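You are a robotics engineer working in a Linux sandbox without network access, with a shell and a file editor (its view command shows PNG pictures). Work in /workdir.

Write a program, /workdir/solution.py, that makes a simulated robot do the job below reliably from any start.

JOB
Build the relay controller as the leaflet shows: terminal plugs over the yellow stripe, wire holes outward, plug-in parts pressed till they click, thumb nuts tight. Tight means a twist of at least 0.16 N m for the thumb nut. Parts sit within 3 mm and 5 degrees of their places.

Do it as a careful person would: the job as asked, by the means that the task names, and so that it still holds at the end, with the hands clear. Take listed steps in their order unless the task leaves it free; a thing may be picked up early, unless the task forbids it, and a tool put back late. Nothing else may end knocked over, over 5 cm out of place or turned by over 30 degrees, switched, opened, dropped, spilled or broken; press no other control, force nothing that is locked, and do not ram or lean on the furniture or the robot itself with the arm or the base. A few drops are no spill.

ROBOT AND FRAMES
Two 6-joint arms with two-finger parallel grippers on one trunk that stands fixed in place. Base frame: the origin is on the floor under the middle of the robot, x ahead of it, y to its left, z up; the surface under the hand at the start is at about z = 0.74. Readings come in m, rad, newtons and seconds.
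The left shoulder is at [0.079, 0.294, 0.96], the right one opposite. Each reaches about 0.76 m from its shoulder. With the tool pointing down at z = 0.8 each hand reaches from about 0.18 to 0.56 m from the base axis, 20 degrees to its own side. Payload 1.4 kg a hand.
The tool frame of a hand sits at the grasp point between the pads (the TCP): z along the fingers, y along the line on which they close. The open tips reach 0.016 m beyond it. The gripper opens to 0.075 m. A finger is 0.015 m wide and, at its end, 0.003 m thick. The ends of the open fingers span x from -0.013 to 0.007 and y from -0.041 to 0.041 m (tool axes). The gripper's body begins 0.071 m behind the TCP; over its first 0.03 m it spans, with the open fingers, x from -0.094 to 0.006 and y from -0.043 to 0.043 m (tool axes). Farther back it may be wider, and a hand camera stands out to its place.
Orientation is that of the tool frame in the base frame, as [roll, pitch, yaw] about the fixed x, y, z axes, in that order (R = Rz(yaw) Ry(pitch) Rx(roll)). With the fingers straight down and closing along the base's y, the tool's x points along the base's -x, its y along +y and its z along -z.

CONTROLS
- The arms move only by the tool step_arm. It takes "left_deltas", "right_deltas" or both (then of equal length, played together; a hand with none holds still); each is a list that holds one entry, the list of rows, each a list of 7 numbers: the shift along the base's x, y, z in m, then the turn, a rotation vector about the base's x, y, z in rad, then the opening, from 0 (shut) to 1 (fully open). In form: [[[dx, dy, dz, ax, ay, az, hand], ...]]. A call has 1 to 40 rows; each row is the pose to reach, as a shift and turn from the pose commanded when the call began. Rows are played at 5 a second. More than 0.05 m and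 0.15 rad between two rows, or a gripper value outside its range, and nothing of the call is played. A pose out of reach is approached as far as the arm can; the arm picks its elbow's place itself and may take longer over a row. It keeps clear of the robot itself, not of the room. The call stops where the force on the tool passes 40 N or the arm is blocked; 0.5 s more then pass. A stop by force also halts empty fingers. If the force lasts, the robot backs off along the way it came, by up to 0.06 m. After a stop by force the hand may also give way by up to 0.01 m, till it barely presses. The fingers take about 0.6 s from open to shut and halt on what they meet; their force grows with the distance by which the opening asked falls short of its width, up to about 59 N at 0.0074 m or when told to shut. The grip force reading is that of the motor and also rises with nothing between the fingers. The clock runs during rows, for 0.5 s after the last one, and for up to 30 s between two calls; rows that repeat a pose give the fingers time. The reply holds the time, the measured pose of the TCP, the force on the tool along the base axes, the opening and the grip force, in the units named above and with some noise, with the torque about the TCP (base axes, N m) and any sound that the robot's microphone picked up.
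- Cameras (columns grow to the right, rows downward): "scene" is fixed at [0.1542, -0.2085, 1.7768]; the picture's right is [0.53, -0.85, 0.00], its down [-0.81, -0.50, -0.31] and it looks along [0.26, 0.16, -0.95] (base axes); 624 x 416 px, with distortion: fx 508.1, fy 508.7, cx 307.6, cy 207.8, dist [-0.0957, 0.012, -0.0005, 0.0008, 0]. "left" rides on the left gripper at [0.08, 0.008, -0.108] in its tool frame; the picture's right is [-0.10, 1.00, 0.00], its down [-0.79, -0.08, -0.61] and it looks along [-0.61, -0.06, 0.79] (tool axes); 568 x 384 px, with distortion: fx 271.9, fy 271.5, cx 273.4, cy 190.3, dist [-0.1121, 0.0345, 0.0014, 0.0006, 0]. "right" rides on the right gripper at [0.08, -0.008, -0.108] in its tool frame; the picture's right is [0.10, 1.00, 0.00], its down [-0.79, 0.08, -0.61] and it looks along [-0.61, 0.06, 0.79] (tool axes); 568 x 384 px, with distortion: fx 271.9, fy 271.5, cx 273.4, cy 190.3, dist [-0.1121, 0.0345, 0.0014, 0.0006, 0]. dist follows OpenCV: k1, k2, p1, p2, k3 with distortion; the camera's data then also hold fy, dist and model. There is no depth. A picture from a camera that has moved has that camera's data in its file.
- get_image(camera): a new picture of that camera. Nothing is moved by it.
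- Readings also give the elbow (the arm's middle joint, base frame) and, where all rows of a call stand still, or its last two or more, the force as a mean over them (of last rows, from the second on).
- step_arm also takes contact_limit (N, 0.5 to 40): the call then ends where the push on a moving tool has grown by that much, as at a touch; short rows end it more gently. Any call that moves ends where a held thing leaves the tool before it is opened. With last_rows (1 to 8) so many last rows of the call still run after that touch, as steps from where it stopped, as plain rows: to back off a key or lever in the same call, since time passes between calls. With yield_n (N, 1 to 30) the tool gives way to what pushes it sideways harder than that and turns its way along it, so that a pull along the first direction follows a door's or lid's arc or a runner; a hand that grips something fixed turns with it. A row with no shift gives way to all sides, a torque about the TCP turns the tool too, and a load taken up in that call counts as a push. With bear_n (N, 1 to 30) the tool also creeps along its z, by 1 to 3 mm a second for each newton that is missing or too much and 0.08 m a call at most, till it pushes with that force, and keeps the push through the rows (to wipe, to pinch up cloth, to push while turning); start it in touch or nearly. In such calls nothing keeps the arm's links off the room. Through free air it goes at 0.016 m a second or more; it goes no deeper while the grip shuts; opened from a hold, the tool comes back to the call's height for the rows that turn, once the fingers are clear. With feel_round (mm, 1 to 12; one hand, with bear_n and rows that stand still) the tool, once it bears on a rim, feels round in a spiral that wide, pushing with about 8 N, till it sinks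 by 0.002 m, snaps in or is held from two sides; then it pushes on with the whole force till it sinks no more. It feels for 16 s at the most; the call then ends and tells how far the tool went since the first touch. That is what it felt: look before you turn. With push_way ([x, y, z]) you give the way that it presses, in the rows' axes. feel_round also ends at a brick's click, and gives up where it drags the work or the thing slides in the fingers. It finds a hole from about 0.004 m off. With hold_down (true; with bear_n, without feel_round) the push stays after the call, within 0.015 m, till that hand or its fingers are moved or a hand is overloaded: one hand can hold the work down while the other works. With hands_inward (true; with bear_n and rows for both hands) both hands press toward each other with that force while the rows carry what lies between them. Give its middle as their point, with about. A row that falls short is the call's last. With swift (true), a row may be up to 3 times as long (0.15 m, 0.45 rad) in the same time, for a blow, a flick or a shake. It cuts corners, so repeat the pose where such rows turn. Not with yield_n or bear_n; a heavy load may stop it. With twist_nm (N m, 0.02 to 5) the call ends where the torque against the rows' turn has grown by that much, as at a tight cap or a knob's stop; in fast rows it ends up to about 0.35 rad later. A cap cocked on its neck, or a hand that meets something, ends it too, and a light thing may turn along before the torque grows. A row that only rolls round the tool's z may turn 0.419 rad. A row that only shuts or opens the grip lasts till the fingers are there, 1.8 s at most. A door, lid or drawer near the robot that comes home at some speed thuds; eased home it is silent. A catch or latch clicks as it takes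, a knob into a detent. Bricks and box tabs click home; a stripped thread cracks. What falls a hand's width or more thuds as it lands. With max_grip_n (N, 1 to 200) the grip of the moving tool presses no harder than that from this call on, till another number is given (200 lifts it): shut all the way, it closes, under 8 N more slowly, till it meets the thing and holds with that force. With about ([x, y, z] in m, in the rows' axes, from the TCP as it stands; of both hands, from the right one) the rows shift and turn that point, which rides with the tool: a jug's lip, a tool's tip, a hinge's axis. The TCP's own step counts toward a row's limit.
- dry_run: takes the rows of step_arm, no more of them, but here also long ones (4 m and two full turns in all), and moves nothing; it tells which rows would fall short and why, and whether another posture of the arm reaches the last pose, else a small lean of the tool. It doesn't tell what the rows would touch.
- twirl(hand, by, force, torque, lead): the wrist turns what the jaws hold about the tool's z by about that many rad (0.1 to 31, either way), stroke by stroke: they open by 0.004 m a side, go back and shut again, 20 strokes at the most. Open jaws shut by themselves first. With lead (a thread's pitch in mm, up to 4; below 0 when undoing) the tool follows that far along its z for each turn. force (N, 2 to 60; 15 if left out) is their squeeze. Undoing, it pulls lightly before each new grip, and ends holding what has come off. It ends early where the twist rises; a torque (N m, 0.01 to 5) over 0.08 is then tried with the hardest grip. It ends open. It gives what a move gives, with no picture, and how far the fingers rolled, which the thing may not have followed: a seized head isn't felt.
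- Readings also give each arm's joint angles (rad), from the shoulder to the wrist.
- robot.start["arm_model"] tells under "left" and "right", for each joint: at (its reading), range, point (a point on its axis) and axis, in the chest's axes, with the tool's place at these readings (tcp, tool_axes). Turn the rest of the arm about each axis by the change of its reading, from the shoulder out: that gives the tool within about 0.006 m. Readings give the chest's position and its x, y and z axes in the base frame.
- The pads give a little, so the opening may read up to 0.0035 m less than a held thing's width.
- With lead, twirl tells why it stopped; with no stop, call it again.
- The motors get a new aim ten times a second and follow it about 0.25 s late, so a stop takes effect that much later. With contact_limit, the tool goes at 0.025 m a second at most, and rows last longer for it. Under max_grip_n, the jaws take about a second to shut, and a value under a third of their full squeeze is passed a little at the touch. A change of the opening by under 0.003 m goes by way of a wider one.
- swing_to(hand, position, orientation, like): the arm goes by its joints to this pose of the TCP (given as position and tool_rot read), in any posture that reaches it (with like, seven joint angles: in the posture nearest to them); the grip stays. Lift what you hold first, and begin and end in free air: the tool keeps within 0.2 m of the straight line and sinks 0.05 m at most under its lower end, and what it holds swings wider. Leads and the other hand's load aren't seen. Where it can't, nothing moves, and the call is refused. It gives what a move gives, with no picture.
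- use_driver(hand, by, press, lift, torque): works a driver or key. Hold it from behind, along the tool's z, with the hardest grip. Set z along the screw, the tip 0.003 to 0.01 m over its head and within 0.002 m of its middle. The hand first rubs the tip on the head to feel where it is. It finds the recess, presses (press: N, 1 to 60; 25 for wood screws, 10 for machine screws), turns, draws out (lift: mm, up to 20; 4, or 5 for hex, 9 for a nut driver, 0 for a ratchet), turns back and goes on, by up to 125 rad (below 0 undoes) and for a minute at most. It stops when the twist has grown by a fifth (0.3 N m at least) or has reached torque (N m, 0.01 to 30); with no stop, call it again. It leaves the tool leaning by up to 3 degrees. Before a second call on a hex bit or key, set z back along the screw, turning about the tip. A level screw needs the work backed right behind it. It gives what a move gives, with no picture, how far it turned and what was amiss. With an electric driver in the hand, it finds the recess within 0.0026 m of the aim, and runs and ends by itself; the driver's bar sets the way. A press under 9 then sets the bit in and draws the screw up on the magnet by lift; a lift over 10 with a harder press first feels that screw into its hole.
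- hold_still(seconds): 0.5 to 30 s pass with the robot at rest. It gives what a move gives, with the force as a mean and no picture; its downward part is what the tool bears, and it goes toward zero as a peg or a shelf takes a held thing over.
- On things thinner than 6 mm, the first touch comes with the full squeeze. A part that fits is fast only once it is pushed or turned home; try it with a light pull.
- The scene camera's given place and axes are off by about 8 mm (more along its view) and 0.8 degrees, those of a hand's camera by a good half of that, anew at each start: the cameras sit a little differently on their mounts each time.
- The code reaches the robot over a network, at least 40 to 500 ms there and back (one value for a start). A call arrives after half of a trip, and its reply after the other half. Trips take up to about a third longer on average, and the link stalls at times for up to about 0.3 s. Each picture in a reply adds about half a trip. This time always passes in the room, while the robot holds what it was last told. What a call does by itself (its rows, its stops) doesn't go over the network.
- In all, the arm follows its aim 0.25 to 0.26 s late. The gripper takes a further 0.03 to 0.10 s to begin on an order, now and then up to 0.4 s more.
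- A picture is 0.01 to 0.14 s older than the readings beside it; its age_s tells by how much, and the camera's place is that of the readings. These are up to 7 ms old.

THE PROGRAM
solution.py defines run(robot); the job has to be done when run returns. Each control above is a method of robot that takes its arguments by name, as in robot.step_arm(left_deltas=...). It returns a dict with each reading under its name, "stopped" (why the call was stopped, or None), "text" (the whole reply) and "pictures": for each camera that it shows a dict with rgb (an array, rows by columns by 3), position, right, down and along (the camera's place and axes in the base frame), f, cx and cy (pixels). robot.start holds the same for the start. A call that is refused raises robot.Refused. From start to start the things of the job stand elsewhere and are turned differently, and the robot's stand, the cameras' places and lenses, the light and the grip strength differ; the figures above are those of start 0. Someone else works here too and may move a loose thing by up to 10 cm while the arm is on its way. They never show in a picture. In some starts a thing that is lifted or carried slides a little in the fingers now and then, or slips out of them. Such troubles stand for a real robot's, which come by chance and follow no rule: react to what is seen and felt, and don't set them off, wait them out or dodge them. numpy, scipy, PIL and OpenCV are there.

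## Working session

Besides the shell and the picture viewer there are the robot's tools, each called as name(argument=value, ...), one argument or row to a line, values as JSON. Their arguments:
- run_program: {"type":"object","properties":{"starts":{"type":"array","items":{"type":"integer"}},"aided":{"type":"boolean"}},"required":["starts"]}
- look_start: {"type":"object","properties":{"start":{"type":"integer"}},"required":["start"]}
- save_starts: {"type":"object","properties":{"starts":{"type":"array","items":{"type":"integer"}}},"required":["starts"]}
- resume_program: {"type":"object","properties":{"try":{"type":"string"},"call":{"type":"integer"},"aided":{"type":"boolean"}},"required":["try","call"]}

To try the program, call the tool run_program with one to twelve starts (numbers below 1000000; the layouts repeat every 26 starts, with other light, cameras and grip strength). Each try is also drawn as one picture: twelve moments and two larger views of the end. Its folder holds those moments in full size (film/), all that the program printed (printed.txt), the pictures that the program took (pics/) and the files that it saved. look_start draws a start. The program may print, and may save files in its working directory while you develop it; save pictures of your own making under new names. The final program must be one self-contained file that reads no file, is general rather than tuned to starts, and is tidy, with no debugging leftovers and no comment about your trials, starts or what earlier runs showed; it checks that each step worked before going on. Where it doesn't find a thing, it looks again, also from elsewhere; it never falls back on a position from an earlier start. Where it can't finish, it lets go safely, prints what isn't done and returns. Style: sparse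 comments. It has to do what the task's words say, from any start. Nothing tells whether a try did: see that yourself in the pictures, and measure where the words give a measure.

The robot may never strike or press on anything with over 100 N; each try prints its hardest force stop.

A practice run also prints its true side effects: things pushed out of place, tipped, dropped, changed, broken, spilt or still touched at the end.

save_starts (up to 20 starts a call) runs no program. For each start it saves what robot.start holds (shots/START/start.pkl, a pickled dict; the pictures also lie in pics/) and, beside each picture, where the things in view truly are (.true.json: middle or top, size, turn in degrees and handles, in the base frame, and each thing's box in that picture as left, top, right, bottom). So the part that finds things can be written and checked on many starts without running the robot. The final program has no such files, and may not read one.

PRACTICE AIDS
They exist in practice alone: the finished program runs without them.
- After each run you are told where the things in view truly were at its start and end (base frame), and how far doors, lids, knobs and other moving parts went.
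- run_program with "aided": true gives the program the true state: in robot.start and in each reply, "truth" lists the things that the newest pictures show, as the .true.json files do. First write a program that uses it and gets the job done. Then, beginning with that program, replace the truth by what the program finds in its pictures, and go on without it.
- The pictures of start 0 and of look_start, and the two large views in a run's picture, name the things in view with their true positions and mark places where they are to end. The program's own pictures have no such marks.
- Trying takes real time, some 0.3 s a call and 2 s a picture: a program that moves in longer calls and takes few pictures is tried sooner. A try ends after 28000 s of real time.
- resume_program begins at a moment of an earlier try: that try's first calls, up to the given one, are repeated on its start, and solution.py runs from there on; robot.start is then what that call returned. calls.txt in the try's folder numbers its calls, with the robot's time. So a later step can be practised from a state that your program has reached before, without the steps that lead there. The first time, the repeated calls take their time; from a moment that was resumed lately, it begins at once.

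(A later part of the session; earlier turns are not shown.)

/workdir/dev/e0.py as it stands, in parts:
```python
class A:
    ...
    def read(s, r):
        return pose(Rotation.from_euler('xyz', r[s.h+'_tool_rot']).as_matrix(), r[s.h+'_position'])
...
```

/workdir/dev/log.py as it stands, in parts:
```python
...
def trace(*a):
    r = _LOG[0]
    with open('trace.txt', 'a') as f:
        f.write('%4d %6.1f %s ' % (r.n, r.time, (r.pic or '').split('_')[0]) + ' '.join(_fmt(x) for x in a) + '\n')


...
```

```bash
cd /workdir; cat src/20_vision.py src/35_calib.py
```

```text
# ---------------------------------------------------------------- colours

GAMMA = 2.0
MAT_RGB = np.array([0.43, 0.59, 0.73], np.float32)
# Soft bounds of hue (degrees), saturation and value, once the picture is balanced on the mat.
COLOURS = {
    "mat": ((192, 199, 213, 219), (0.16, 0.27, 0.55, 0.68), (0.25, 0.42, 9, 10)),
    "pale": (None, (-1, 0, 0.17, 0.3), (0.27, 0.42, 9, 10)),
    "white": (None, (-1, 0, 0.15, 0.3), (0.55, 0.72, 9, 10)),
    "nylon": (None, (-1, 0, 0.15, 0.28), (0.22, 0.36, 9, 10)),
    "metal": (None, (-1, 0, 0.25, 0.45), (-2, -1, 9, 10)),
    "black": (None, (-2, -1, 2, 3), (-1, 0, 0.13, 0.25)),
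    "dark": (None, (-1, 0, 0.5, 0.85), (-1, 0, 0.36, 0.55)),
    "red": ((-28, -15, 6, 12), (0.3, 0.45, 1, 2), (0.12, 0.22, 9, 10)),
    "orange": ((8, 14, 27, 33), (0.25, 0.42, 1, 2), (0.14, 0.25, 9, 10)),
    "amber": ((28, 34, 54, 66), (0.18, 0.34, 1, 2), (0.16, 0.28, 9, 10)),
    "green": ((85, 110, 160, 178), (0.1, 0.24, 1, 2), (0.08, 0.16, 9, 10)),
    "navy": ((211, 218, 240, 258), (0.3, 0.45, 1, 2), (0.1, 0.2, 9, 10)),
    "any": (None, (-2, -1, 2, 3), (-2, -1, 9, 10)),
}
COLOUR_NAMES = list(COLOURS)


def likeness(hsv, colour):
    hue, sat, val = COLOURS[colour]
    band = (0, 1, 1, 0)
    out = np.interp(hsv[..., 1], sat, band) * np.interp(hsv[..., 2], val, band)
    if hue:
        out *= np.interp(wrap(hsv[..., 0] - hue[1], 360) + hue[1], hue, band)
    return out


def to_hsv(rgb):
    flat = np.ascontiguousarray(rgb, np.float32).reshape(1, -1, 3)
    return cv2.cvtColor(flat, cv2.COLOR_RGB2HSV).reshape(rgb.shape) if flat.size else rgb


def likeness_each(hsv, colour_ids):
    out = np.zeros(hsv.shape[:-1])
    for c in np.unique(colour_ids):
        out[colour_ids == c] = likeness(hsv[colour_ids == c], COLOUR_NAMES[c])
    return out


def backdrop(image, size):
    """The image without the bright spots that are shorter than this in every direction."""
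    diagonal = np.eye(size, dtype=np.uint8)
    lines = (diagonal, diagonal[::-1].copy(), np.ones((1, size), np.uint8), np.ones((size, 1), np.uint8))
    return np.max([cv2.morphologyEx(image, cv2.MORPH_OPEN, line) for line in lines], 0)


# ---------------------------------------------------------------- shapes

def box(xs, ys, zs, colour, outside="any", weight=1.0):
    """A block between bounds in mm; a single number stands for that far to both sides."""
    bounds = np.array([(-b, b) if np.isscalar(b) else sorted(b) for b in (xs, ys, zs)], float) * MM
    return dict(middle=bounds.mean(1), half=np.diff(bounds)[:, 0] / 2, axis=-1,
                colour=colour, outside=outside, weight=weight)


def rod(a, b, radius, span, colour, outside="any", weight=1.0, axis=2):
    bounds = [(a - radius, a + radius), (b - radius, b + radius)]
    bounds.insert(axis, span)
    return dict(box(*bounds, colour, outside, weight), axis=axis)


class Shape:
    """Blocks and rods with sample points along their edges; flat ones are markings."""

    def __init__(self, solids, spacing):
        self.middle, self.half, self.axis, self.weight = (
            np.array([s[key] for s in solids]) for key in ("middle", "half", "axis", "weight"))
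        self.colour, self.outside = (
            np.array([COLOUR_NAMES.index(s[key]) for s in solids]) for key in ("colour", "outside"))
        self.thick = self.half.min(1) > 0
        self.low, self.high = (self.middle - self.half).min(0), (self.middle + self.half).max(0)
        rows = [(i, *row) for i in range(len(solids)) if self.weight[i] > 0 for row in self.edge_rows(i, spacing * MM)]
        self.owner, self.at, self.along, self.side_a, self.side_b, self.curved = map(np.array, zip(*rows))
        self.centre, self.size = (self.low + self.high) / 2, self.high - self.low
        self.corners = np.array(list(itertools.product(*zip(self.low, self.high))))

    def hull(self, i, grow):
        return self.middle[i] + np.array(list(itertools.product((1, -1), repeat=3))) * (self.half[i] + grow)

    def facing(self, i):
        k = np.argmin(self.half[i])
        return np.eye(3)[k] * (1 if self.middle[i, k] >= 0 else -1)

    def edge_rows(self, i, spacing):
        half, axis, eye = self.half[i], self.axis[i], np.eye(3)

        def stations(k):
            n = max(1, round(2 * half[k] / spacing))
            return (2 * np.arange(n) + 1) / n - 1 if half[k] > 0 else []

        def ends(k):
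            return (-1, 1) if half[k] > 0 else (self.facing(i)[k],)

        if axis < 0:
            for k in range(3):
                a, b = (k + 1) % 3, (k + 2) % 3
                for t, sa, sb in itertools.product(stations(k), ends(a), ends(b)):
                    yield t * eye[k] + sa * eye[a] + sb * eye[b], eye[k], sa * eye[a], sb * eye[b], 0
            return
        a, b = eye[(axis + 1) % 3], eye[(axis + 2) % 3]
        n = max(8, round(2 * np.pi * (half @ a) / spacing))
        for angle, end in itertools.product(np.arange(n) * 2 * np.pi / n, ends(axis)):
            out = np.cos(angle) * a + np.sin(angle) * b
            yield out + end * eye[axis], np.cross(eye[axis], out), end * eye[axis], out, 0
        for t, side in itertools.product(stations(axis), (-1, 1)):
            yield t * eye[axis], eye[axis], a, a, side

    def entry(self, eye, rays, grow, solids):
        """For each ray and each of these solids, the share of the ray after which it enters; inf for a miss."""
        middle, half, axis = self.middle[solids], self.half[solids] + grow, self.axis[solids]
        origin, way = (eye - middle) / half, rays[:, None] / half + 1e-12
        t1, t2 = (-1 - origin) / way, (1 - origin) / way
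        near, far = np.minimum(t1, t2).max(-1), np.maximum(t1, t2).min(-1)
        for i in np.flatnonzero(axis >= 0):
            o, w = np.delete(origin[i], axis[i]), np.delete(way[:, i], axis[i], 1)
            a, b = (w * w).sum(1), w @ o
            root = np.sqrt(np.maximum(b * b - a * (o @ o - 1), 0))
            near[:, i], far[:, i] = np.maximum(near[:, i], (-b - root) / a), np.minimum(far[:, i], (root - b) / a)
        return np.where((near < far) & (far > 0), near, np.inf)

    def hides(self, eye, points, grow=0.0):
        rays = points - eye
        return self.entry(eye, rays, grow, self.thick).min(1) < 1 - (0.0007 + 2 * grow) / norm(rays)

    def edges(self, eye):
        """The visible edge samples: solid, point, direction, outward side, whether on the solid's outline."""
        at, a, b = self.at.copy(), self.side_a.copy(), self.side_b.copy()
        middle, half = self.middle[self.owner], self.half[self.owner]
        c = self.curved != 0
        a[c] = b[c] = unit(np.cross(self.along[c], eye - middle[c])) * self.curved[c, None]
        at[c] += a[c]
        points = middle + at * half
        view = unit(eye - points)
        cos_a, cos_b = (a * view).sum(1), (b * view).sum(1)
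        flat = ~self.thick[self.owner]
        face = np.where((np.abs(a) * half).sum(1) == 0, cos_a, cos_b)
        seen = np.where(flat, face > 0.2, c | (np.maximum(cos_a, cos_b) > 0.05))
        outline = flat | c | (np.minimum(cos_a, cos_b) <= 0)
        seen &= outline | (np.minimum(cos_a, cos_b) > 0.15)
        out = (a + b) * (half > 0)
        k = np.flatnonzero(seen)
        k = k[~self.hides(eye, points[k])]
        return self.owner[k], points[k], self.along[k], out[k], outline[k]


class Paint:
    """Sample points on a shape's surface, with the colour that each should show."""

    def __init__(self, shape, spacing):
        rows = [(i, *row) for i in range(len(shape.half)) for row in self.patches(shape, i, spacing * MM)]
        owner, points, normals, areas = map(np.array, zip(*rows))
        keep = shape.colour[owner] != COLOUR_NAMES.index("any")
        for i, (middle, half, axis) in enumerate(zip(shape.middle, shape.half, shape.axis)):
            at = (points + 0.1 * MM * normals - middle) / (half + (0 if shape.thick[i] else 0.7 * MM))
            inside = (abs(at).max(1) < 1) & (axis < 0 or norm(np.delete(at, axis, 1)) < 1)
            keep &= ~inside | (owner == i) | (~shape.thick[i] & (owner > i))
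        self.points, self.normals, self.areas = points[keep], normals[keep], areas[keep]
        self.colours = shape.colour[owner[keep]]
        self.marks = (~shape.thick & (shape.outside != COLOUR_NAMES.index("any")))[owner[keep]]

    @staticmethod
    def patches(shape, i, spacing):
        middle, half, axis, eye = shape.middle[i], shape.half[i], shape.axis[i], np.eye(3)
        n = np.maximum(1, np.rint(2 * half / spacing)).astype(int)
        stations, step = [(2 * np.arange(m) + 1) / m - 1 for m in n], 2 * half / n
        for normal in (np.r_[eye, -eye] if shape.thick[i] else [shape.facing(i)]):
            k = np.argmax(abs(normal))
            a, b = (k + 1) % 3, (k + 2) % 3
            for u, v in itertools.product(stations[a], stations[b]):
                if axis < 0 or (k == axis and u * u + v * v < 0.9):
                    yield middle + (normal + u * eye[a] + v * eye[b]) * half, normal, step[a] * step[b]
        if axis >= 0 and shape.thick[i]:
            a, b = (axis + 1) % 3, (axis + 2) % 3
            for angle, t in itertools.product(np.arange(3 * n[a]) * 2 * np.pi / (3 * n[a]), stations[axis]):
                normal = np.cos(angle) * eye[a] + np.sin(angle) * eye[b]
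                yield middle + (normal + t * eye[axis]) * half, normal, step[a] * step[axis]

    def score(self, shots, poses, others=()):
        """For each pose, the area in pixels with the right colour, and all the area in view."""
        world = self.points @ np.swapaxes(poses[:, :3, :3], 1, 2) + poses[:, None, :3, 3]
        normals = self.normals @ np.swapaxes(poses[:, :3, :3], 1, 2)
        areas = self.areas * np.where(self.marks, 0.2, 1)
        telling = (self.colours != COLOUR_NAMES.index("nylon")) | (normals[..., 2] > 0.5)
        right, seen = np.zeros((2, len(poses)))
        for shot in shots:
            view = shot.eye - world
            distance = norm(view)
            facing = (view * normals).sum(-1) / distance
            i, k = np.nonzero((facing > 0.15) & telling)
            uv = shot.project(world[i, k])
            area = areas[k] * facing[i, k] * (shot.focal[0] / distance[i, k]) ** 2 * shot.sees(world[i, k], others, uv)
            seen += np.bincount(i, area, len(poses))
            for colour in np.unique(self.colours):
                m = self.colours[k] == colour
                right += np.bincount(i[m], area[m] * shot.like(COLOUR_NAMES[colour], uv[m]), len(poses))
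        return right, seen

    def contrast(self, shots, T, others=()):
        """How clearly the markings in view differ from the faces that bear them; below 0 if they don't."""
        world, normals = apply(T, self.points), self.normals @ T[:3, :3].T
        total = weight = 0
        for shot in shots:
            view = shot.eye - world
            facing = (unit(view) * normals).sum(1)
            seen, rgb = (facing > 0.3) & shot.sees(world, others), shot.colours(shot.project(world))
            alike = 0.4 + 0.6 * likeness_each(to_hsv(rgb), self.colours)
            for normal in np.unique(self.normals[self.marks & seen], axis=0):
                face = seen & (self.normals @ normal > 0.99)
                mark, plain = face & self.marks, face & ~self.marks
                if plain.sum() >= 3:
                    ground = np.median(rgb[plain], 0)
                    area = (self.areas * facing * (shot.focal[0] / norm(view)) ** 2)[mark].sum()
                    differs = np.minimum(norm(rgb[mark] - ground) / (0.05 + ground.max()), 0.5)
                    total += area * ((differs * alike[mark]).mean() - 0.11)
                    weight += area
        return total / (weight + 10)

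    def rating(self, shots, T, others=()):
        right, seen = self.score(shots, T[None], others)
        return right[0] / (seen[0] + 20) * (1 + 1.5 * self.contrast(shots, T, others))


# ---------------------------------------------------------------- pictures

class Shot:
    """A picture with its camera's pose; blocked marks the pixels that show the gripper."""

    def __init__(self, picture):
        self.raw = picture["rgb"]
        self.gain = np.full(3, 1 / 255, np.float32)
        self.focal = np.array([picture["f"], picture.get("fy", picture["f"])])
        self.centre = np.array([picture["cx"], picture["cy"]])
        self.dist = np.array(picture.get("dist", np.zeros(5)), float)
        axes = np.column_stack([picture["right"], picture["down"], picture["along"]])
        self.T = pose(Rotation.from_matrix(axes).as_matrix(), picture["position"])
        self.blocked = np.zeros(self.raw.shape[:2], bool)
        self.layers = {}

    @property
    def eye(self):
        return self.T[:3, 3]

    def pixels(self, local):
        xy = local[..., :2] / np.maximum(local[..., 2:], 1e-3)
        r2 = np.minimum((xy ** 2).sum(-1, keepdims=True), 4)
        k1, k2, p1, p2, k3 = self.dist
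        skew = 2 * xy * (xy @ [p2, p1])[..., None] + r2 * [p2, p1]
        return (xy * (1 + r2 * (k1 + r2 * (k2 + r2 * k3))) + np.clip(skew, -1, 1)) * self.focal + self.centre

    def project(self, points):
        return self.pixels(apply(inv(self.T), points))

    def rays(self, uv):
        K = np.array([[self.focal[0], 0, self.centre[0]], [0, self.focal[1], self.centre[1]], [0, 0, 1]])
        xy = cv2.undistortPoints(np.reshape(uv, (-1, 1, 2)).astype(float), K, self.dist)[:, 0]
        return unit(np.c_[xy, np.ones(len(xy))]) @ self.T[:3, :3].T

    def on_level(self, uv, z):
        rays = self.rays(uv)
        return self.eye + rays * ((z - self.eye[2]) / np.minimum(rays[:, 2:], -1e-3))

    def shows(self, uv, border=3):
        h, w = self.blocked.shape
        u, v = np.rint(uv[..., 0]).astype(int), np.rint(uv[..., 1]).astype(int)
        inside = (u >= border) & (u < w - border) & (v >= border) & (v < h - border)
        return inside & ~self.blocked[v.clip(0, h - 1), u.clip(0, w - 1)]

    def sees(self, points, others=(), uv=None):
        seen = self.shows(self.project(points) if uv is None else uv)
        for shape, T in others:
            ray, gap = unit(points[seen] - self.eye), apply(T, shape.centre) - self.eye
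            near = seen.copy()
            near[seen] = gap @ gap - (ray @ gap) ** 2 < shape.size @ shape.size / 4
            if near.any():
                back = inv(T)
                seen[near] = ~shape.hides(apply(back, self.eye), apply(back, points[near]), 0.0007)
        return seen

    def without(self, hulls):
        """The same picture with these convex bodies blocked."""
        mask = np.uint8(self.blocked)
        for hull in hulls:
            local = apply(inv(self.T), (hull[:, None] + hull).reshape(-1, 3) / 2)
            local = local[local[:, 2] > 0.5 * norm(local[:, :2])]
            if len(local) > 2:
                cv2.fillConvexPoly(mask, cv2.convexHull(np.int32(np.rint(self.pixels(local)))), 1)
        view = copy.copy(self)
        view.blocked = mask > 0
        return view

    def like(self, colour, uv):
< truncated lines 298-299 >
...p.uint8(255 * self.layer(colour))
        h, w = self.blocked.shape
        u, v = np.rint(uv[..., 0]).astype(int), np.rint(uv[..., 1]).astype(int)
        return self.layers[colour][v.clip(0, h - 1), u.clip(0, w - 1)] / 255

    def layer(self, colour):
        hsv = self.hsv()
        layer = likeness(hsv, colour)
        if colour == "nylon":
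            # Nylon has the table's colour, so it also has to stand out from what is round it.
            grey = hsv[..., 2] * (1 - hsv[..., 1])
            size = 2 * round(0.012 * self.focal[0] / max(self.eye[2], 0.12)) + 3
            layer *= np.interp(grey / (backdrop(grey, size) + 0.03), (1.0, 1.25), (0, 1))
        return layer

    def colours(self, uv):
        grid = np.float32(uv).reshape(len(uv), -1, 2)
        found = cv2.remap(self.raw, grid, None, cv2.INTER_LINEAR, borderMode=cv2.BORDER_REPLICATE)
        return found.reshape(uv.shape[:-1] + (3,)) * self.gain

    def hsv(self):
        return to_hsv(cv2.GaussianBlur(self.raw, (0, 0), 0.6) * self.gain)

    def balance(self, points=None):
        """Scales the colours so that the mat gets its known colour; False if too little of it shows."""
        if points is None:
            rgb = self.raw[::4, ::4].reshape(-1, 3).astype(np.float32)
        else:
            uv = self.project(points)
            rgb = (self.colours(uv) / self.gain)[self.shows(uv)]
        hue, sat, val = to_hsv(rgb).T
        blue = (abs(hue - 208) < 22) & (sat > 0.22) & (sat < 0.65) & (val > 50)
        if blue.sum() < 25:
            return False
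        self.gain = MAT_RGB / np.median(rgb[blue], 0)
        return True


class Matches:
    """Edge samples of a shape, each paired with the edge that the picture shows across it."""

    def __init__(self, shot, shape, T, reach, others=()):
        self.shot = shot
        owner, points, along, out, outline = shape.edges(apply(inv(T), shot.eye))
        world = apply(T, points)
        uv = shot.project(world)
        tangent = unit(shot.project(world + 1e-4 * along @ T[:3, :3].T) - uv)
        normal = tangent[:, ::-1] * [1, -1]
        normal *= np.sign(((shot.project(world + 1e-4 * out @ T[:3, :3].T) - uv) * normal).sum(1))[:, None]
        keep = shot.sees(world, others, uv)
        self.owner, self.points, self.normal, self.outline, uv, tangent = (
            a[keep] for a in (owner, points, normal, outline, uv, tangent))
        self.worth = shape.weight[self.owner] * np.where(self.outline, 1, 0.5)
        self.target, self.weight = uv, np.zeros(len(uv))
        if len(uv):
            self.search(shape, uv, tangent, reach)

    def search(self, shape, uv, tangent, reach):
        steps = np.arange(-np.ceil(reach) - 3, np.ceil(reach) + 4)
        line = uv[:, None] + steps[:, None] * self.normal[:, None]
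        rgb = sum(self.shot.colours(line + t * tangent[:, None]) for t in (-1, 0, 1)) / 3
        slope = norm(rgb[:, 2:] - rgb[:, :-2])
        before, here, after = slope[:, 1:-3], slope[:, 2:-2], slope[:, 3:-1]
        hsv = to_hsv(rgb)
        inner = likeness_each(hsv, shape.colour[self.owner])
        outer = likeness_each(hsv, np.where(self.outline, shape.outside[self.owner], shape.colour[self.owner]))
        fit = np.maximum(inner[:, 1:-5], inner[:, 2:-4]) * np.maximum(outer[:, 5:-1], outer[:, 6:])
        fit *= 1 - 0.5 * inner[:, 6:] * self.outline[:, None]
        contrast = here / (0.15 + rgb[:, 3:-3].max(-1))
        quality = fit * contrast ** 2 / (contrast ** 2 + 0.01) * (here >= before) * (here > after)
        quality *= self.shot.shows(line[:, 3:-3])
        best = np.argmax(quality * np.exp(-0.7 * (steps[3:-3] / reach) ** 2), 1)
        k = np.arange(len(uv)), best
        light = rgb[k[0][:, None], best[:, None] + np.arange(1, 6)] ** GAMMA
        before, here, after = norm(light[:, 2:] - light[:, :-2]).T
        offset = steps[3:-3][best] + np.clip(0.5 * (after - before) / np.maximum(2 * here - after - before, 1e-6), -1, 1)
        self.weight = np.where(quality[k] > 0.1, np.minimum(1.5 * quality[k], 1), 0) * self.worth
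        self.target = uv + np.where(self.weight > 0, offset, 0)[:, None] * self.normal

    def misses(self, T, camera=None):
        local = apply(inv(self.shot.T if camera is None else camera) @ T, self.points)
        return ((self.shot.pixels(local) - self.target) * self.normal).sum(1)

    def slopes(self, T, about, camera=None):
        """How the misses grow as the shape shifts and turns about a point, in base axes."""
        back = inv(self.shot.T if camera is None else camera)
        world = apply(T, self.points)
        local = apply(back, world)
        moved = self.shot.pixels(local[:, None] + 1e-5 * back[:3, :3].T) - self.shot.pixels(local)[:, None]
        grad = (moved * self.normal[:, None]).sum(-1) / 1e-5
        return np.c_[grad, np.cross(world - about, grad)]

    def support(self, T, camera=None):
        return (self.weight * np.exp(-0.5 * self.misses(T, camera) ** 2)).sum()


def robust(misses, scale):
    return 1 / (1 + (misses / scale) ** 2) ** 2


def spread(shifts, turns):
    return np.diag(np.r_[np.broadcast_to(shifts, 3), np.broadcast_to(turns, 3)] ** 2)


def fit_camera(shots, scenery, reaches, doubt, others=(), least=5):
    """Fits the pose that these pictures share to shapes at known poses.

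    Gives the pose, the information that the pictures hold on it, and the share of the edges found."""
    start = camera = shots[0].T
    prior = np.linalg.inv(doubt)
    for reach in reaches:
        found = [(Matches(shot_at(shot, camera), shape, T, reach, [*others, *(o for o in scenery if o[1] is not T)]), T)
                 for shape, T in scenery for shot in shots]
        for _ in range(3):
            J = -np.vstack([m.slopes(T, camera[:3, 3], camera) for m, T in found])
            misses = np.concatenate([m.misses(T, camera) for m, T in found])
            w = np.concatenate([m.weight for m, _ in found]) * robust(misses, 0.5 + 0.35 * reach)
            info = J.T @ (J * w[:, None])
            pull = J.T @ (w * misses) + prior @ offset_of(camera, start)
            camera = moved_by(camera, -np.linalg.solve(info + prior, pull))
    matched = sum(m.support(T, camera) for m, T in found)
    return camera, info, matched / (sum(m.worth.sum() for m, _ in found) + least)


def fit_pose(shots, shape, T, reaches, doubt, others=(), prior=None):
    """Fits a shape's pose to the edges in the pictures; gives it with the share of the edges found."""
    to_centre = pose(p=shape.centre)
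    start, pull = (T if prior is None else prior) @ to_centre, np.linalg.inv(doubt)
    for reach in reaches:
        found = [Matches(shot, shape, T, reach, others) for shot in shots]
        for _ in range(2):
            centre = T @ to_centre
            J = np.vstack([m.slopes(T, centre[:3, 3]) for m in found])
            misses = np.concatenate([m.misses(T) for m in found])
            w = np.concatenate([m.weight for m in found]) * robust(misses, 0.5 + 0.35 * reach)
            step = np.linalg.solve(J.T @ (J * w[:, None]) + pull, J.T @ (w * misses) + pull @ offset_of(centre, start))
            T = moved_by(centre, -step) @ inv(to_centre)
    return T, sum(m.support(T) for m in found) / (sum(m.worth.sum() for m in found) + 5)


def shot_at(shot, camera):
    view = copy.copy(shot)
    view.T = camera
    return view


# ---------------------------------------------------------------- calibration

def match_mat(shot, guess, reach, turns):
    """The mat's pose, near the guess, that best explains the blue in a picture, and how well it does."""
    cell = 0.005
    xs, ys = np.arange(-0.15, 0.26, cell), np.arange(-0.44, 0.44, cell)
    X, Y = np.meshgrid(xs, ys, indexing="ij")
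    pattern = np.where((X > -0.094) & (X < 0.204) & (abs(Y) < 0.388) & ((abs(X) > 0.075) | (abs(Y) > 0.106)), 1, -1)
    n = round(reach / cell)
    X, Y = np.meshgrid(*(a[0] + cell * np.arange(-n, len(a) + n) for a in (xs, ys)), indexing="ij")
    best = (-np.inf, guess)
    for angle in turns:
        T = guess @ turn(2, angle)
        uv = shot.project(apply(T, np.stack([X, Y, 0 * X], -1)))
        hsv = to_hsv(shot.colours(uv))
        evidence = (likeness(hsv, "mat") - 0.5 * likeness(hsv, "pale")) * shot.shows(uv)
        score = cv2.matchTemplate(np.float32(evidence), np.float32(pattern), cv2.TM_CCORR) / pattern.size
        i, j = np.unravel_index(score.argmax(), score.shape)
        if score[i, j] > best[0]:
            best = (score[i, j], T @ shift((i - n) * cell, (j - n) * cell, 0))
    return best[1], best[0]


def find_site(pictures):
    """The mat's pose in the base frame, from the first camera that shows it well."""
    for camera in ("scene", *HANDS):
        shot = Shot(pictures[camera])
        shot.balance()
        site, score = match_mat(shot, shift(0.38, 0, 0.74 - TABLE_Z), 0.25, np.arange(-10, 11, 2) * DEG)
        if score > 0.2:
            return site
    raise Mishap("no camera shows the mat")


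def gravity_torques(hand, q):
    frames = joint_frames(hand, q)
    places = [f[..., :3, 3] for f in frames]
    weights = [(1, 14.4, (places[1] + places[2]) / 2), (2, 9.6, (places[2] + places[3]) / 2),
               (3, 4.6, (places[3] + places[4]) / 2 + 0.03 * frames[3][..., :3, 2]),
               (5, 10.8, places[5] + 0.064 * frames[5][..., :3, 0])]
    torques = np.zeros(np.shape(q))
    for j in range(1, 5):
        arm = sum(w * (p - places[j]) for k, w, p in weights if k >= j)
        axis = frames[j][..., :3, JOINT_AXES[j]]
        torques[..., j] = arm[..., 0] * axis[..., 1] - arm[..., 1] * axis[..., 0]
    return torques


class Calibration:
    """Where the tool truly is, in the mat's frame, for given motor angles; learnt from the hand's pictures.

    The unknowns are the errors of the arm's foot and of its tool, the joints' offsets and their sag."""

    PRIOR = np.r_[np.zeros(18), 0, 0.001, 0, 0.008, 0.008, 0]
    DOUBT = np.r_[0.02, 0.02, 0.006, 0.015, 0.015, 0.03, [0.002] * 3, [0.006] * 3, [0.03] * 6,
                  1e-6, 0.002, 0.003, 0.006, 0.006, 1e-6]
    PLAY = np.array([2.2, 1.2, 1.2, 1.5, 1.5, 1.5]) * 1e-3

    def __init__(self, hand, site):
        self.hand, self.site = hand, site
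        self.x, self.doubt = self.PRIOR.copy(), np.diag(self.DOUBT ** 2)
        self.records = []

    def foot(self, x):
        at = pose(p=shoulder(self.hand))
        return inv(self.site) @ at @ nudge(x[:6]) @ inv(at)

    def bend(self, x, torques):
        return x[12:18] + x[18:] * torques + 0.0015 * np.tanh(torques / 0.05)

    def tool(self, q, x=None, torques=None):
        x = self.x if x is None else x
        torques = gravity_torques(self.hand, q) if torques is None else torques
        return self.foot(x) @ forward(self.hand, q + self.bend(x, torques)) @ nudge(x[6:12])

    def joints(self, T):
        q = inverse(self.hand, inv(self.foot(self.x)) @ T @ inv(nudge(self.x[6:12])))
        return q - self.bend(self.x, gravity_torques(self.hand, q))

    def slopes(self, q):
        torques = gravity_torques(self.hand, q)
        T = self.tool(q, self.x, torques)
        return T, np.stack([offset_of(self.tool(q, self.x + step, torques), T) for step in 1e-6 * np.eye(24)], -1) / 1e-6

    def joint_slopes(self, q):
        return offset_of(self.tool(q + 1e-6 * np.eye(6)), self.tool(q)).T / 1e-6

    def scatter(self, q):
        J = self.joint_slopes(q) * self.PLAY
        return J @ J.T + spread(0.0002, 0.0005)

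    def doubt_at(self, q):
        J = self.slopes(q)[1]
        return J @ self.doubt @ J.T + self.scatter(q)

    def learn(self, q, T, info):
        """Takes in a measured tool pose, unless a posture like it is on record."""
        if any(abs(q - known).max() < 0.12 for known, _, _ in self.records):
            return
        weight = np.linalg.solve(np.eye(6) + info @ self.scatter(q), info)
        self.records = self.records[-79:] + [(q, T, weight)]
        qs, poses, weights = map(np.array, zip(*self.records))
        prior = np.diag(self.DOUBT ** -2.0)
        for _ in range(3 if len(qs) < 6 else 1):
            predicted, J = self.slopes(qs)
            miss = offset_of(predicted, poses)
            strain = np.einsum("ni,nij,nj->n", miss, weights, miss) * (len(qs) >= 6)
            JW = np.einsum("nip,nij,n->pnj", J, weights, 1 / (1 + strain / 40)).reshape(24, -1)
            self.doubt = np.linalg.inv(JW @ J.reshape(-1, 24) + prior)
            self.x = self.x - self.doubt @ (JW @ miss.ravel() + prior @ (self.x - self.PRIOR))


def lever(arm):
    """Maps a shift and turn about one point to the same about a point this far from it."""
    A = np.eye(6)
    A[:3, 3:] = np.cross(np.eye(3), arm).T
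    return A


class HandCamera:
    def __init__(self, calibration, mount):
        self.calibration, self.nominal, self.mount = calibration, mount, mount
        self.gain = np.full(3, 1 / 255, np.float32)

    def find_mount(self, pictures):
        """Finds how the camera sits on the hand from pictures of the open fingers."""
        shots = [shot_at(Shot(picture), self.nominal) for picture in pictures]
        for shot in shots:
            shot.balance()
        fingers = [(Fingers(FULL_OPENING), np.eye(4))]
        starts = [self.nominal @ nudge(np.r_[step, 0, 0, 0]) for step in 0.005 * np.r_[[0 * EX], np.eye(3), -np.eye(3)]]
        fits = [fit_camera([shot_at(s, start) for s in shots], fingers, (24, 12, 6, 3), spread(0.006, 0.004))
                for start in starts]
        rough = pose(self.nominal[:3, :3], max(fits, key=lambda fit: fit[2])[0][:3, 3])
        self.mount, _, share = fit_camera([shot_at(s, rough) for s in shots], fingers, (5, 3, 2, 1.5), spread(0.01, 0.008))
        return share

    def locate(self, picture, q, width, scenery, others, trim=np.eye(4)):
        """The picture as a Shot whose pose is fitted to the scenery in it, if enough of that shows."""
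        calibration, shot = self.calibration, Shot(picture)
        tool = calibration.tool(q)
        shot.T = tool @ self.mount
        shot.blocked = gripper_mask(shot, self.mount, width)
        if not shot.balance(MAT_POINTS):
            shot.gain = self.gain
        self.gain = shot.gain
        to_camera = lever(shot.eye - tool[:3, 3])
        doubt = to_camera @ calibration.doubt_at(q) @ to_camera.T
        blur = shot.focal[0] * np.sqrt(np.trace(doubt[:3, :3]) / 0.2 ** 2 + np.trace(doubt[3:, 3:]))
        reaches = [r for r in (30, 18, 10, 6) if r < 2.2 * blur] + [4, 2]
        if not calibration.records:
            shot.T = inv(match_mat(shot, np.eye(4), 0.08, np.arange(-8, 9, 2) * DEG)[0]) @ shot.T
        camera, info, shot.share = fit_camera([shot], scenery, reaches, 2 * doubt, others, 1.3 * reaches[0])
        shot.sure = shot.share > 0.35
        if shot.sure:
            shot.T = camera
            calibration.learn(q, camera @ inv(self.mount), to_camera.T @ info @ to_camera)
        else:
            shot.T = tool @ trim @ self.mount
        shot.tool = shot.T @ inv(self.mount)
        return shot
```

```bash
cd /workdir; cat > t53.py <<'EOF'
import glob,sys,numpy as np
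for d in sorted(glob.glob(f'runs/{sys.argv[1]}')):
    nuts=[];cur=None
    for l in open(d+'/trace.txt'):
        w=l.split()
        if len(w)>4 and w[3]=='====': cur=None
        if len(w)>4 and w[3]=='screw':
            if cur is None: cur=[];nuts.append(cur)
            cur.append((int(w[5]),float(w[7]),float(w[8])))
    out=[]
    for n in nuts:
        a=np.array(n); free=a[(a[:,0]>400)&(a[:,0]<1700)]
        out.append('%4d° free %.2f/%.2f end %.2f'%(a[-1,0],np.median(free[:,1]) if len(free) else 0,free[:,1].max() if len(free) else 0,a[-1,1]))
    print(d[5:],' | '.join(out))
EOF
python3 t53.py '021*'; python3 t53.py '020*'
cat > unused.py <<'EOF'
import ast,sys,collections,re
src=open(sys.argv[1]).read(); t=ast.parse(src)
loads=collections.Counter()
for n in ast.walk(t):
    if isinstance(n,ast.Name) and isinstance(n.ctx,ast.Load): loads[n.id]+=1
    if isinstance(n,ast.Attribute) and isinstance(n.ctx,ast.Load): loads['.'+n.attr]+=1
kw={k.arg for n in ast.walk(t) if isinstance(n,ast.Call) for k in n.keywords}
for n in t.body:
    if isinstance(n,(ast.FunctionDef,ast.ClassDef)) and not loads[n.name]: print('unused top',n.name)
    if isinstance(n,ast.Assign):
        for x in ast.walk(n):
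            if isinstance(x,ast.Name) and isinstance(x.ctx,ast.Store) and not loads[x.id]: print('unused const',x.id)
    if isinstance(n,ast.ClassDef):
        for m in n.body:
            if isinstance(m,ast.FunctionDef) and not m.name.startswith('__') and not loads['.'+m.name]: print('unused method',n.name,m.name)
for n in ast.walk(t):
    if isinstance(n,ast.Attribute) and isinstance(n.ctx,ast.Store) and not loads['.'+n.attr]: print('unused attr',n.attr,n.lineno)
    if isinstance(n,ast.FunctionDef):
        l={x.id for x in ast.walk(n) if isinstance(x,ast.Name) and isinstance(x.ctx,ast.Load)}
        for x in ast.walk(n):
            if isinstance(x,ast.Name) and isinstance(x.ctx,ast.Store) and x.id not in l and x.id!='_': print('unused local',n.name,x.id)
        for a in n.args.args:
            if a.arg not in l and a.arg!='self': print('unused arg',n.name,a.arg)
        nd=len(n.args.defaults); names=[a.arg for a in n.args.args if a.arg!='self']
        if nd:
            calls=[c for c in ast.walk(t) if isinstance(c,ast.Call) and (getattr(c.func,'id',None)==n.name or getattr(c.func,'attr',None)==n.name)]
            for i,a in enumerate(names):
                if i>=len(names)-nd and calls and not any(len(c.args)>i or any(k.arg==a for k in c.keywords) or any(isinstance(x,ast.Starred) for x in c.args) for c in calls): print('default never overridden',n.name,a)
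import builtins
defined={x.id for x in ast.walk(t) if isinstance(x,ast.Name) and isinstance(x.ctx,ast.Store)}|{n.name for n in ast.walk(t) if isinstance(n,(ast.FunctionDef,ast.ClassDef))}|{a.arg for a in ast.walk(t) if isinstance(a,ast.arg)}|{(a.asname or a.name) for n in ast.walk(t) if isinstance(n,(ast.Import,ast.ImportFrom)) for a in n.names}|{h.name for h in ast.walk(t) if isinstance(h,ast.ExceptHandler)}
print('undefined',[k for k in loads if loads[k] and k[0]!='.' and k not in defined and not hasattr(builtins,k)])
print('lines',src.count('\n'),'longest',max(map(len,src.splitlines())))
EOF
cat src/*.py | grep -v '^\s*trace(' > /tmp/f.py; python3 unused.py /tmp/f.py
```

```text
021_start182 2304° free 0.06/0.12 end 0.51 | 2279° free 0.08/0.09 end 0.50 | 2274° free 0.08/0.12 end 0.52 | 2279° free 0.07/0.10 end 0.62
021_start184 2274° free 0.08/0.08 end 0.48 | 2274° free 0.07/0.09 end 0.51 | 2314° free 0.06/0.08 end 0.51 | 2294° free 0.08/0.10 end 0.58
021_start185 2274° free 0.06/0.08 end 0.52 | 2384° free 0.07/0.13 end 0.51 | 2279° free 0.06/0.08 end 0.50 | 2334° free 0.06/0.10 end 0.52
021_start188 2274° free 0.08/0.12 end 0.55 | 2279° free 0.07/0.09 end 0.60 | 2274° free 0.06/0.07 end 0.52 | 2284° free 0.08/0.10 end 0.50
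021_start189 2279° free 0.08/0.11 end 0.52 | 2274° free 0.06/0.11 end 0.55 | 2279° free 0.08/0.11 end 0.51 | 2279° free 0.08/0.10 end 0.51
021_start191 2274° free 0.08/0.11 end 0.47 | 2334° free 0.09/0.12 end 0.53 | 2294° free 0.08/0.12 end 0.53 | 2274° free 0.08/0.09 end 0.52
021_start194 2279° free 0.08/0.10 end 0.48 | 2279° free 0.08/0.11 end 0.48 | 2279° free 0.06/0.08 end 0.50 | 2309° free 0.08/0.08 end 0.60
021_start195 2289° free 0.06/0.14 end 0.55 | 2269° free 0.07/0.10 end 0.43 | 2284° free 0.05/0.11 end 0.51 | 2294° free 0.07/0.08 end 0.52
021_start197 2274° free 0.05/0.10 end 0.50 | 2279° free 0.04/0.07 end 0.54 | 2274° free 0.07/0.12 end 0.52 | 2279° free 0.07/0.08 end 0.45
021_start198 2284° free 0.04/0.07 end 0.57 | 2279° free 0.07/0.11 end 0.48 | 2269° free 0.07/0.08 end 0.48 | 2299° free 0.08/0.09 end 0.52
021_start199 2274° free 0.07/0.11 end 0.51 | 2279° free 0.05/0.10 end 0.65 | 2314° free 0.07/0.11 end 0.50 | 2294° free 0.07/0.11 end 0.50
021_start202 2279° free 0.06/0.07 end 0.51 | 2284° free 0.10/0.11 end 0.51 | 2274° free 0.08/0.10 end 0.51 | 2324° free 0.09/0.12 end 0.56
020_start157 2274° free 0.07/0.08 end 0.49 | 2654° free 0.07/0.11 end 0.52 | 2274° free 0.08/0.10 end 0.46 | 2269° free 0.08/0.10 end 0.48
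020_start160 2279° free 0.04/0.09 end 0.53 | 2284° free 0.07/0.09 end 0.47 | 2279° free 0.04/0.09 end 0.51 | 2279° free 0.08/0.10 end 0.60
020_start161 2294° free 0.07/0.09 end 0.45 | 2279° free 0.07/0.11 end 0.48 | 2299° free 0.06/0.07 end 0.65 | 2319° free 0.09/0.11 end 0.53
020_start164 2274° free 0.07/0.10 end 0.54 | 2279° free 0.07/0.09 end 0.50 | 2279° free 0.08/0.09 end 0.46 | 2289° free 0.06/0.11 end 0.51
020_start166 2279° free 0.07/0.10 end 0.47 | 2294° free 0.05/0.07 end 0.57 | 2289° free 0.07/0.10 end 0.55 | 2289° free 0.06/0.09 end 0.51
020_start167 2284° free 0.09/0.11 end 0.52 | 2274° free 0.08/0.09 end 0.49 | 2274° free 0.07/0.11 end 0.52 | 2279° free 0.07/0.10 end 0.60
020_start170 2309° free 0.04/0.07 end 0.65 | 2299° free 0.03/0.09 end 0.49 | 2289° free 0.07/0.10 end 0.47 | 2274° free 0.06/0.07 end 0.60
020_start171 2279° free 0.05/0.06 end 0.55 | 2294° free 0.07/0.11 end 0.59 | 2319° free 0.09/0.10 end 0.49 | 2274° free 0.05/0.09 end 0.50
020_start174 2279° free 0.06/0.09 end 0.52 | 2274° free 0.05/0.08 end 0.43 | 2279° free 0.05/0.08 end 0.53 | 2364° free 0.08/0.11 end 0.55
020_start175 2289° free 0.08/0.13 end 0.54 | 2279° free 0.08/0.12 end 0.64 | 2274° free 0.08/0.11 end 0.51 | 2274° free 0.07/0.08 end 0.49
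020_start178 2284° free 0.08/0.14 end 0.52 | 2289° free 0.06/0.08 end 0.51 | 2284° free 0.06/0.07 end 0.59 | 2279° free 0.07/0.08 end 0.59
020_start179 2274° free 0.07/0.10 end 0.46 | 2279° free 0.08/0.09 end 0.52 | 2279° free 0.08/0.11 end 0.49 | 2274° free 0.06/0.11 end 0.47
unused top twist_of
unused method Shot on_level
unused top run
default never overridden rod axis
default never overridden fit_pose prior
default never overridden crowding floor
unused local sense rating
unused arg edges eye
undefined []
lines 2261 longest 134
```

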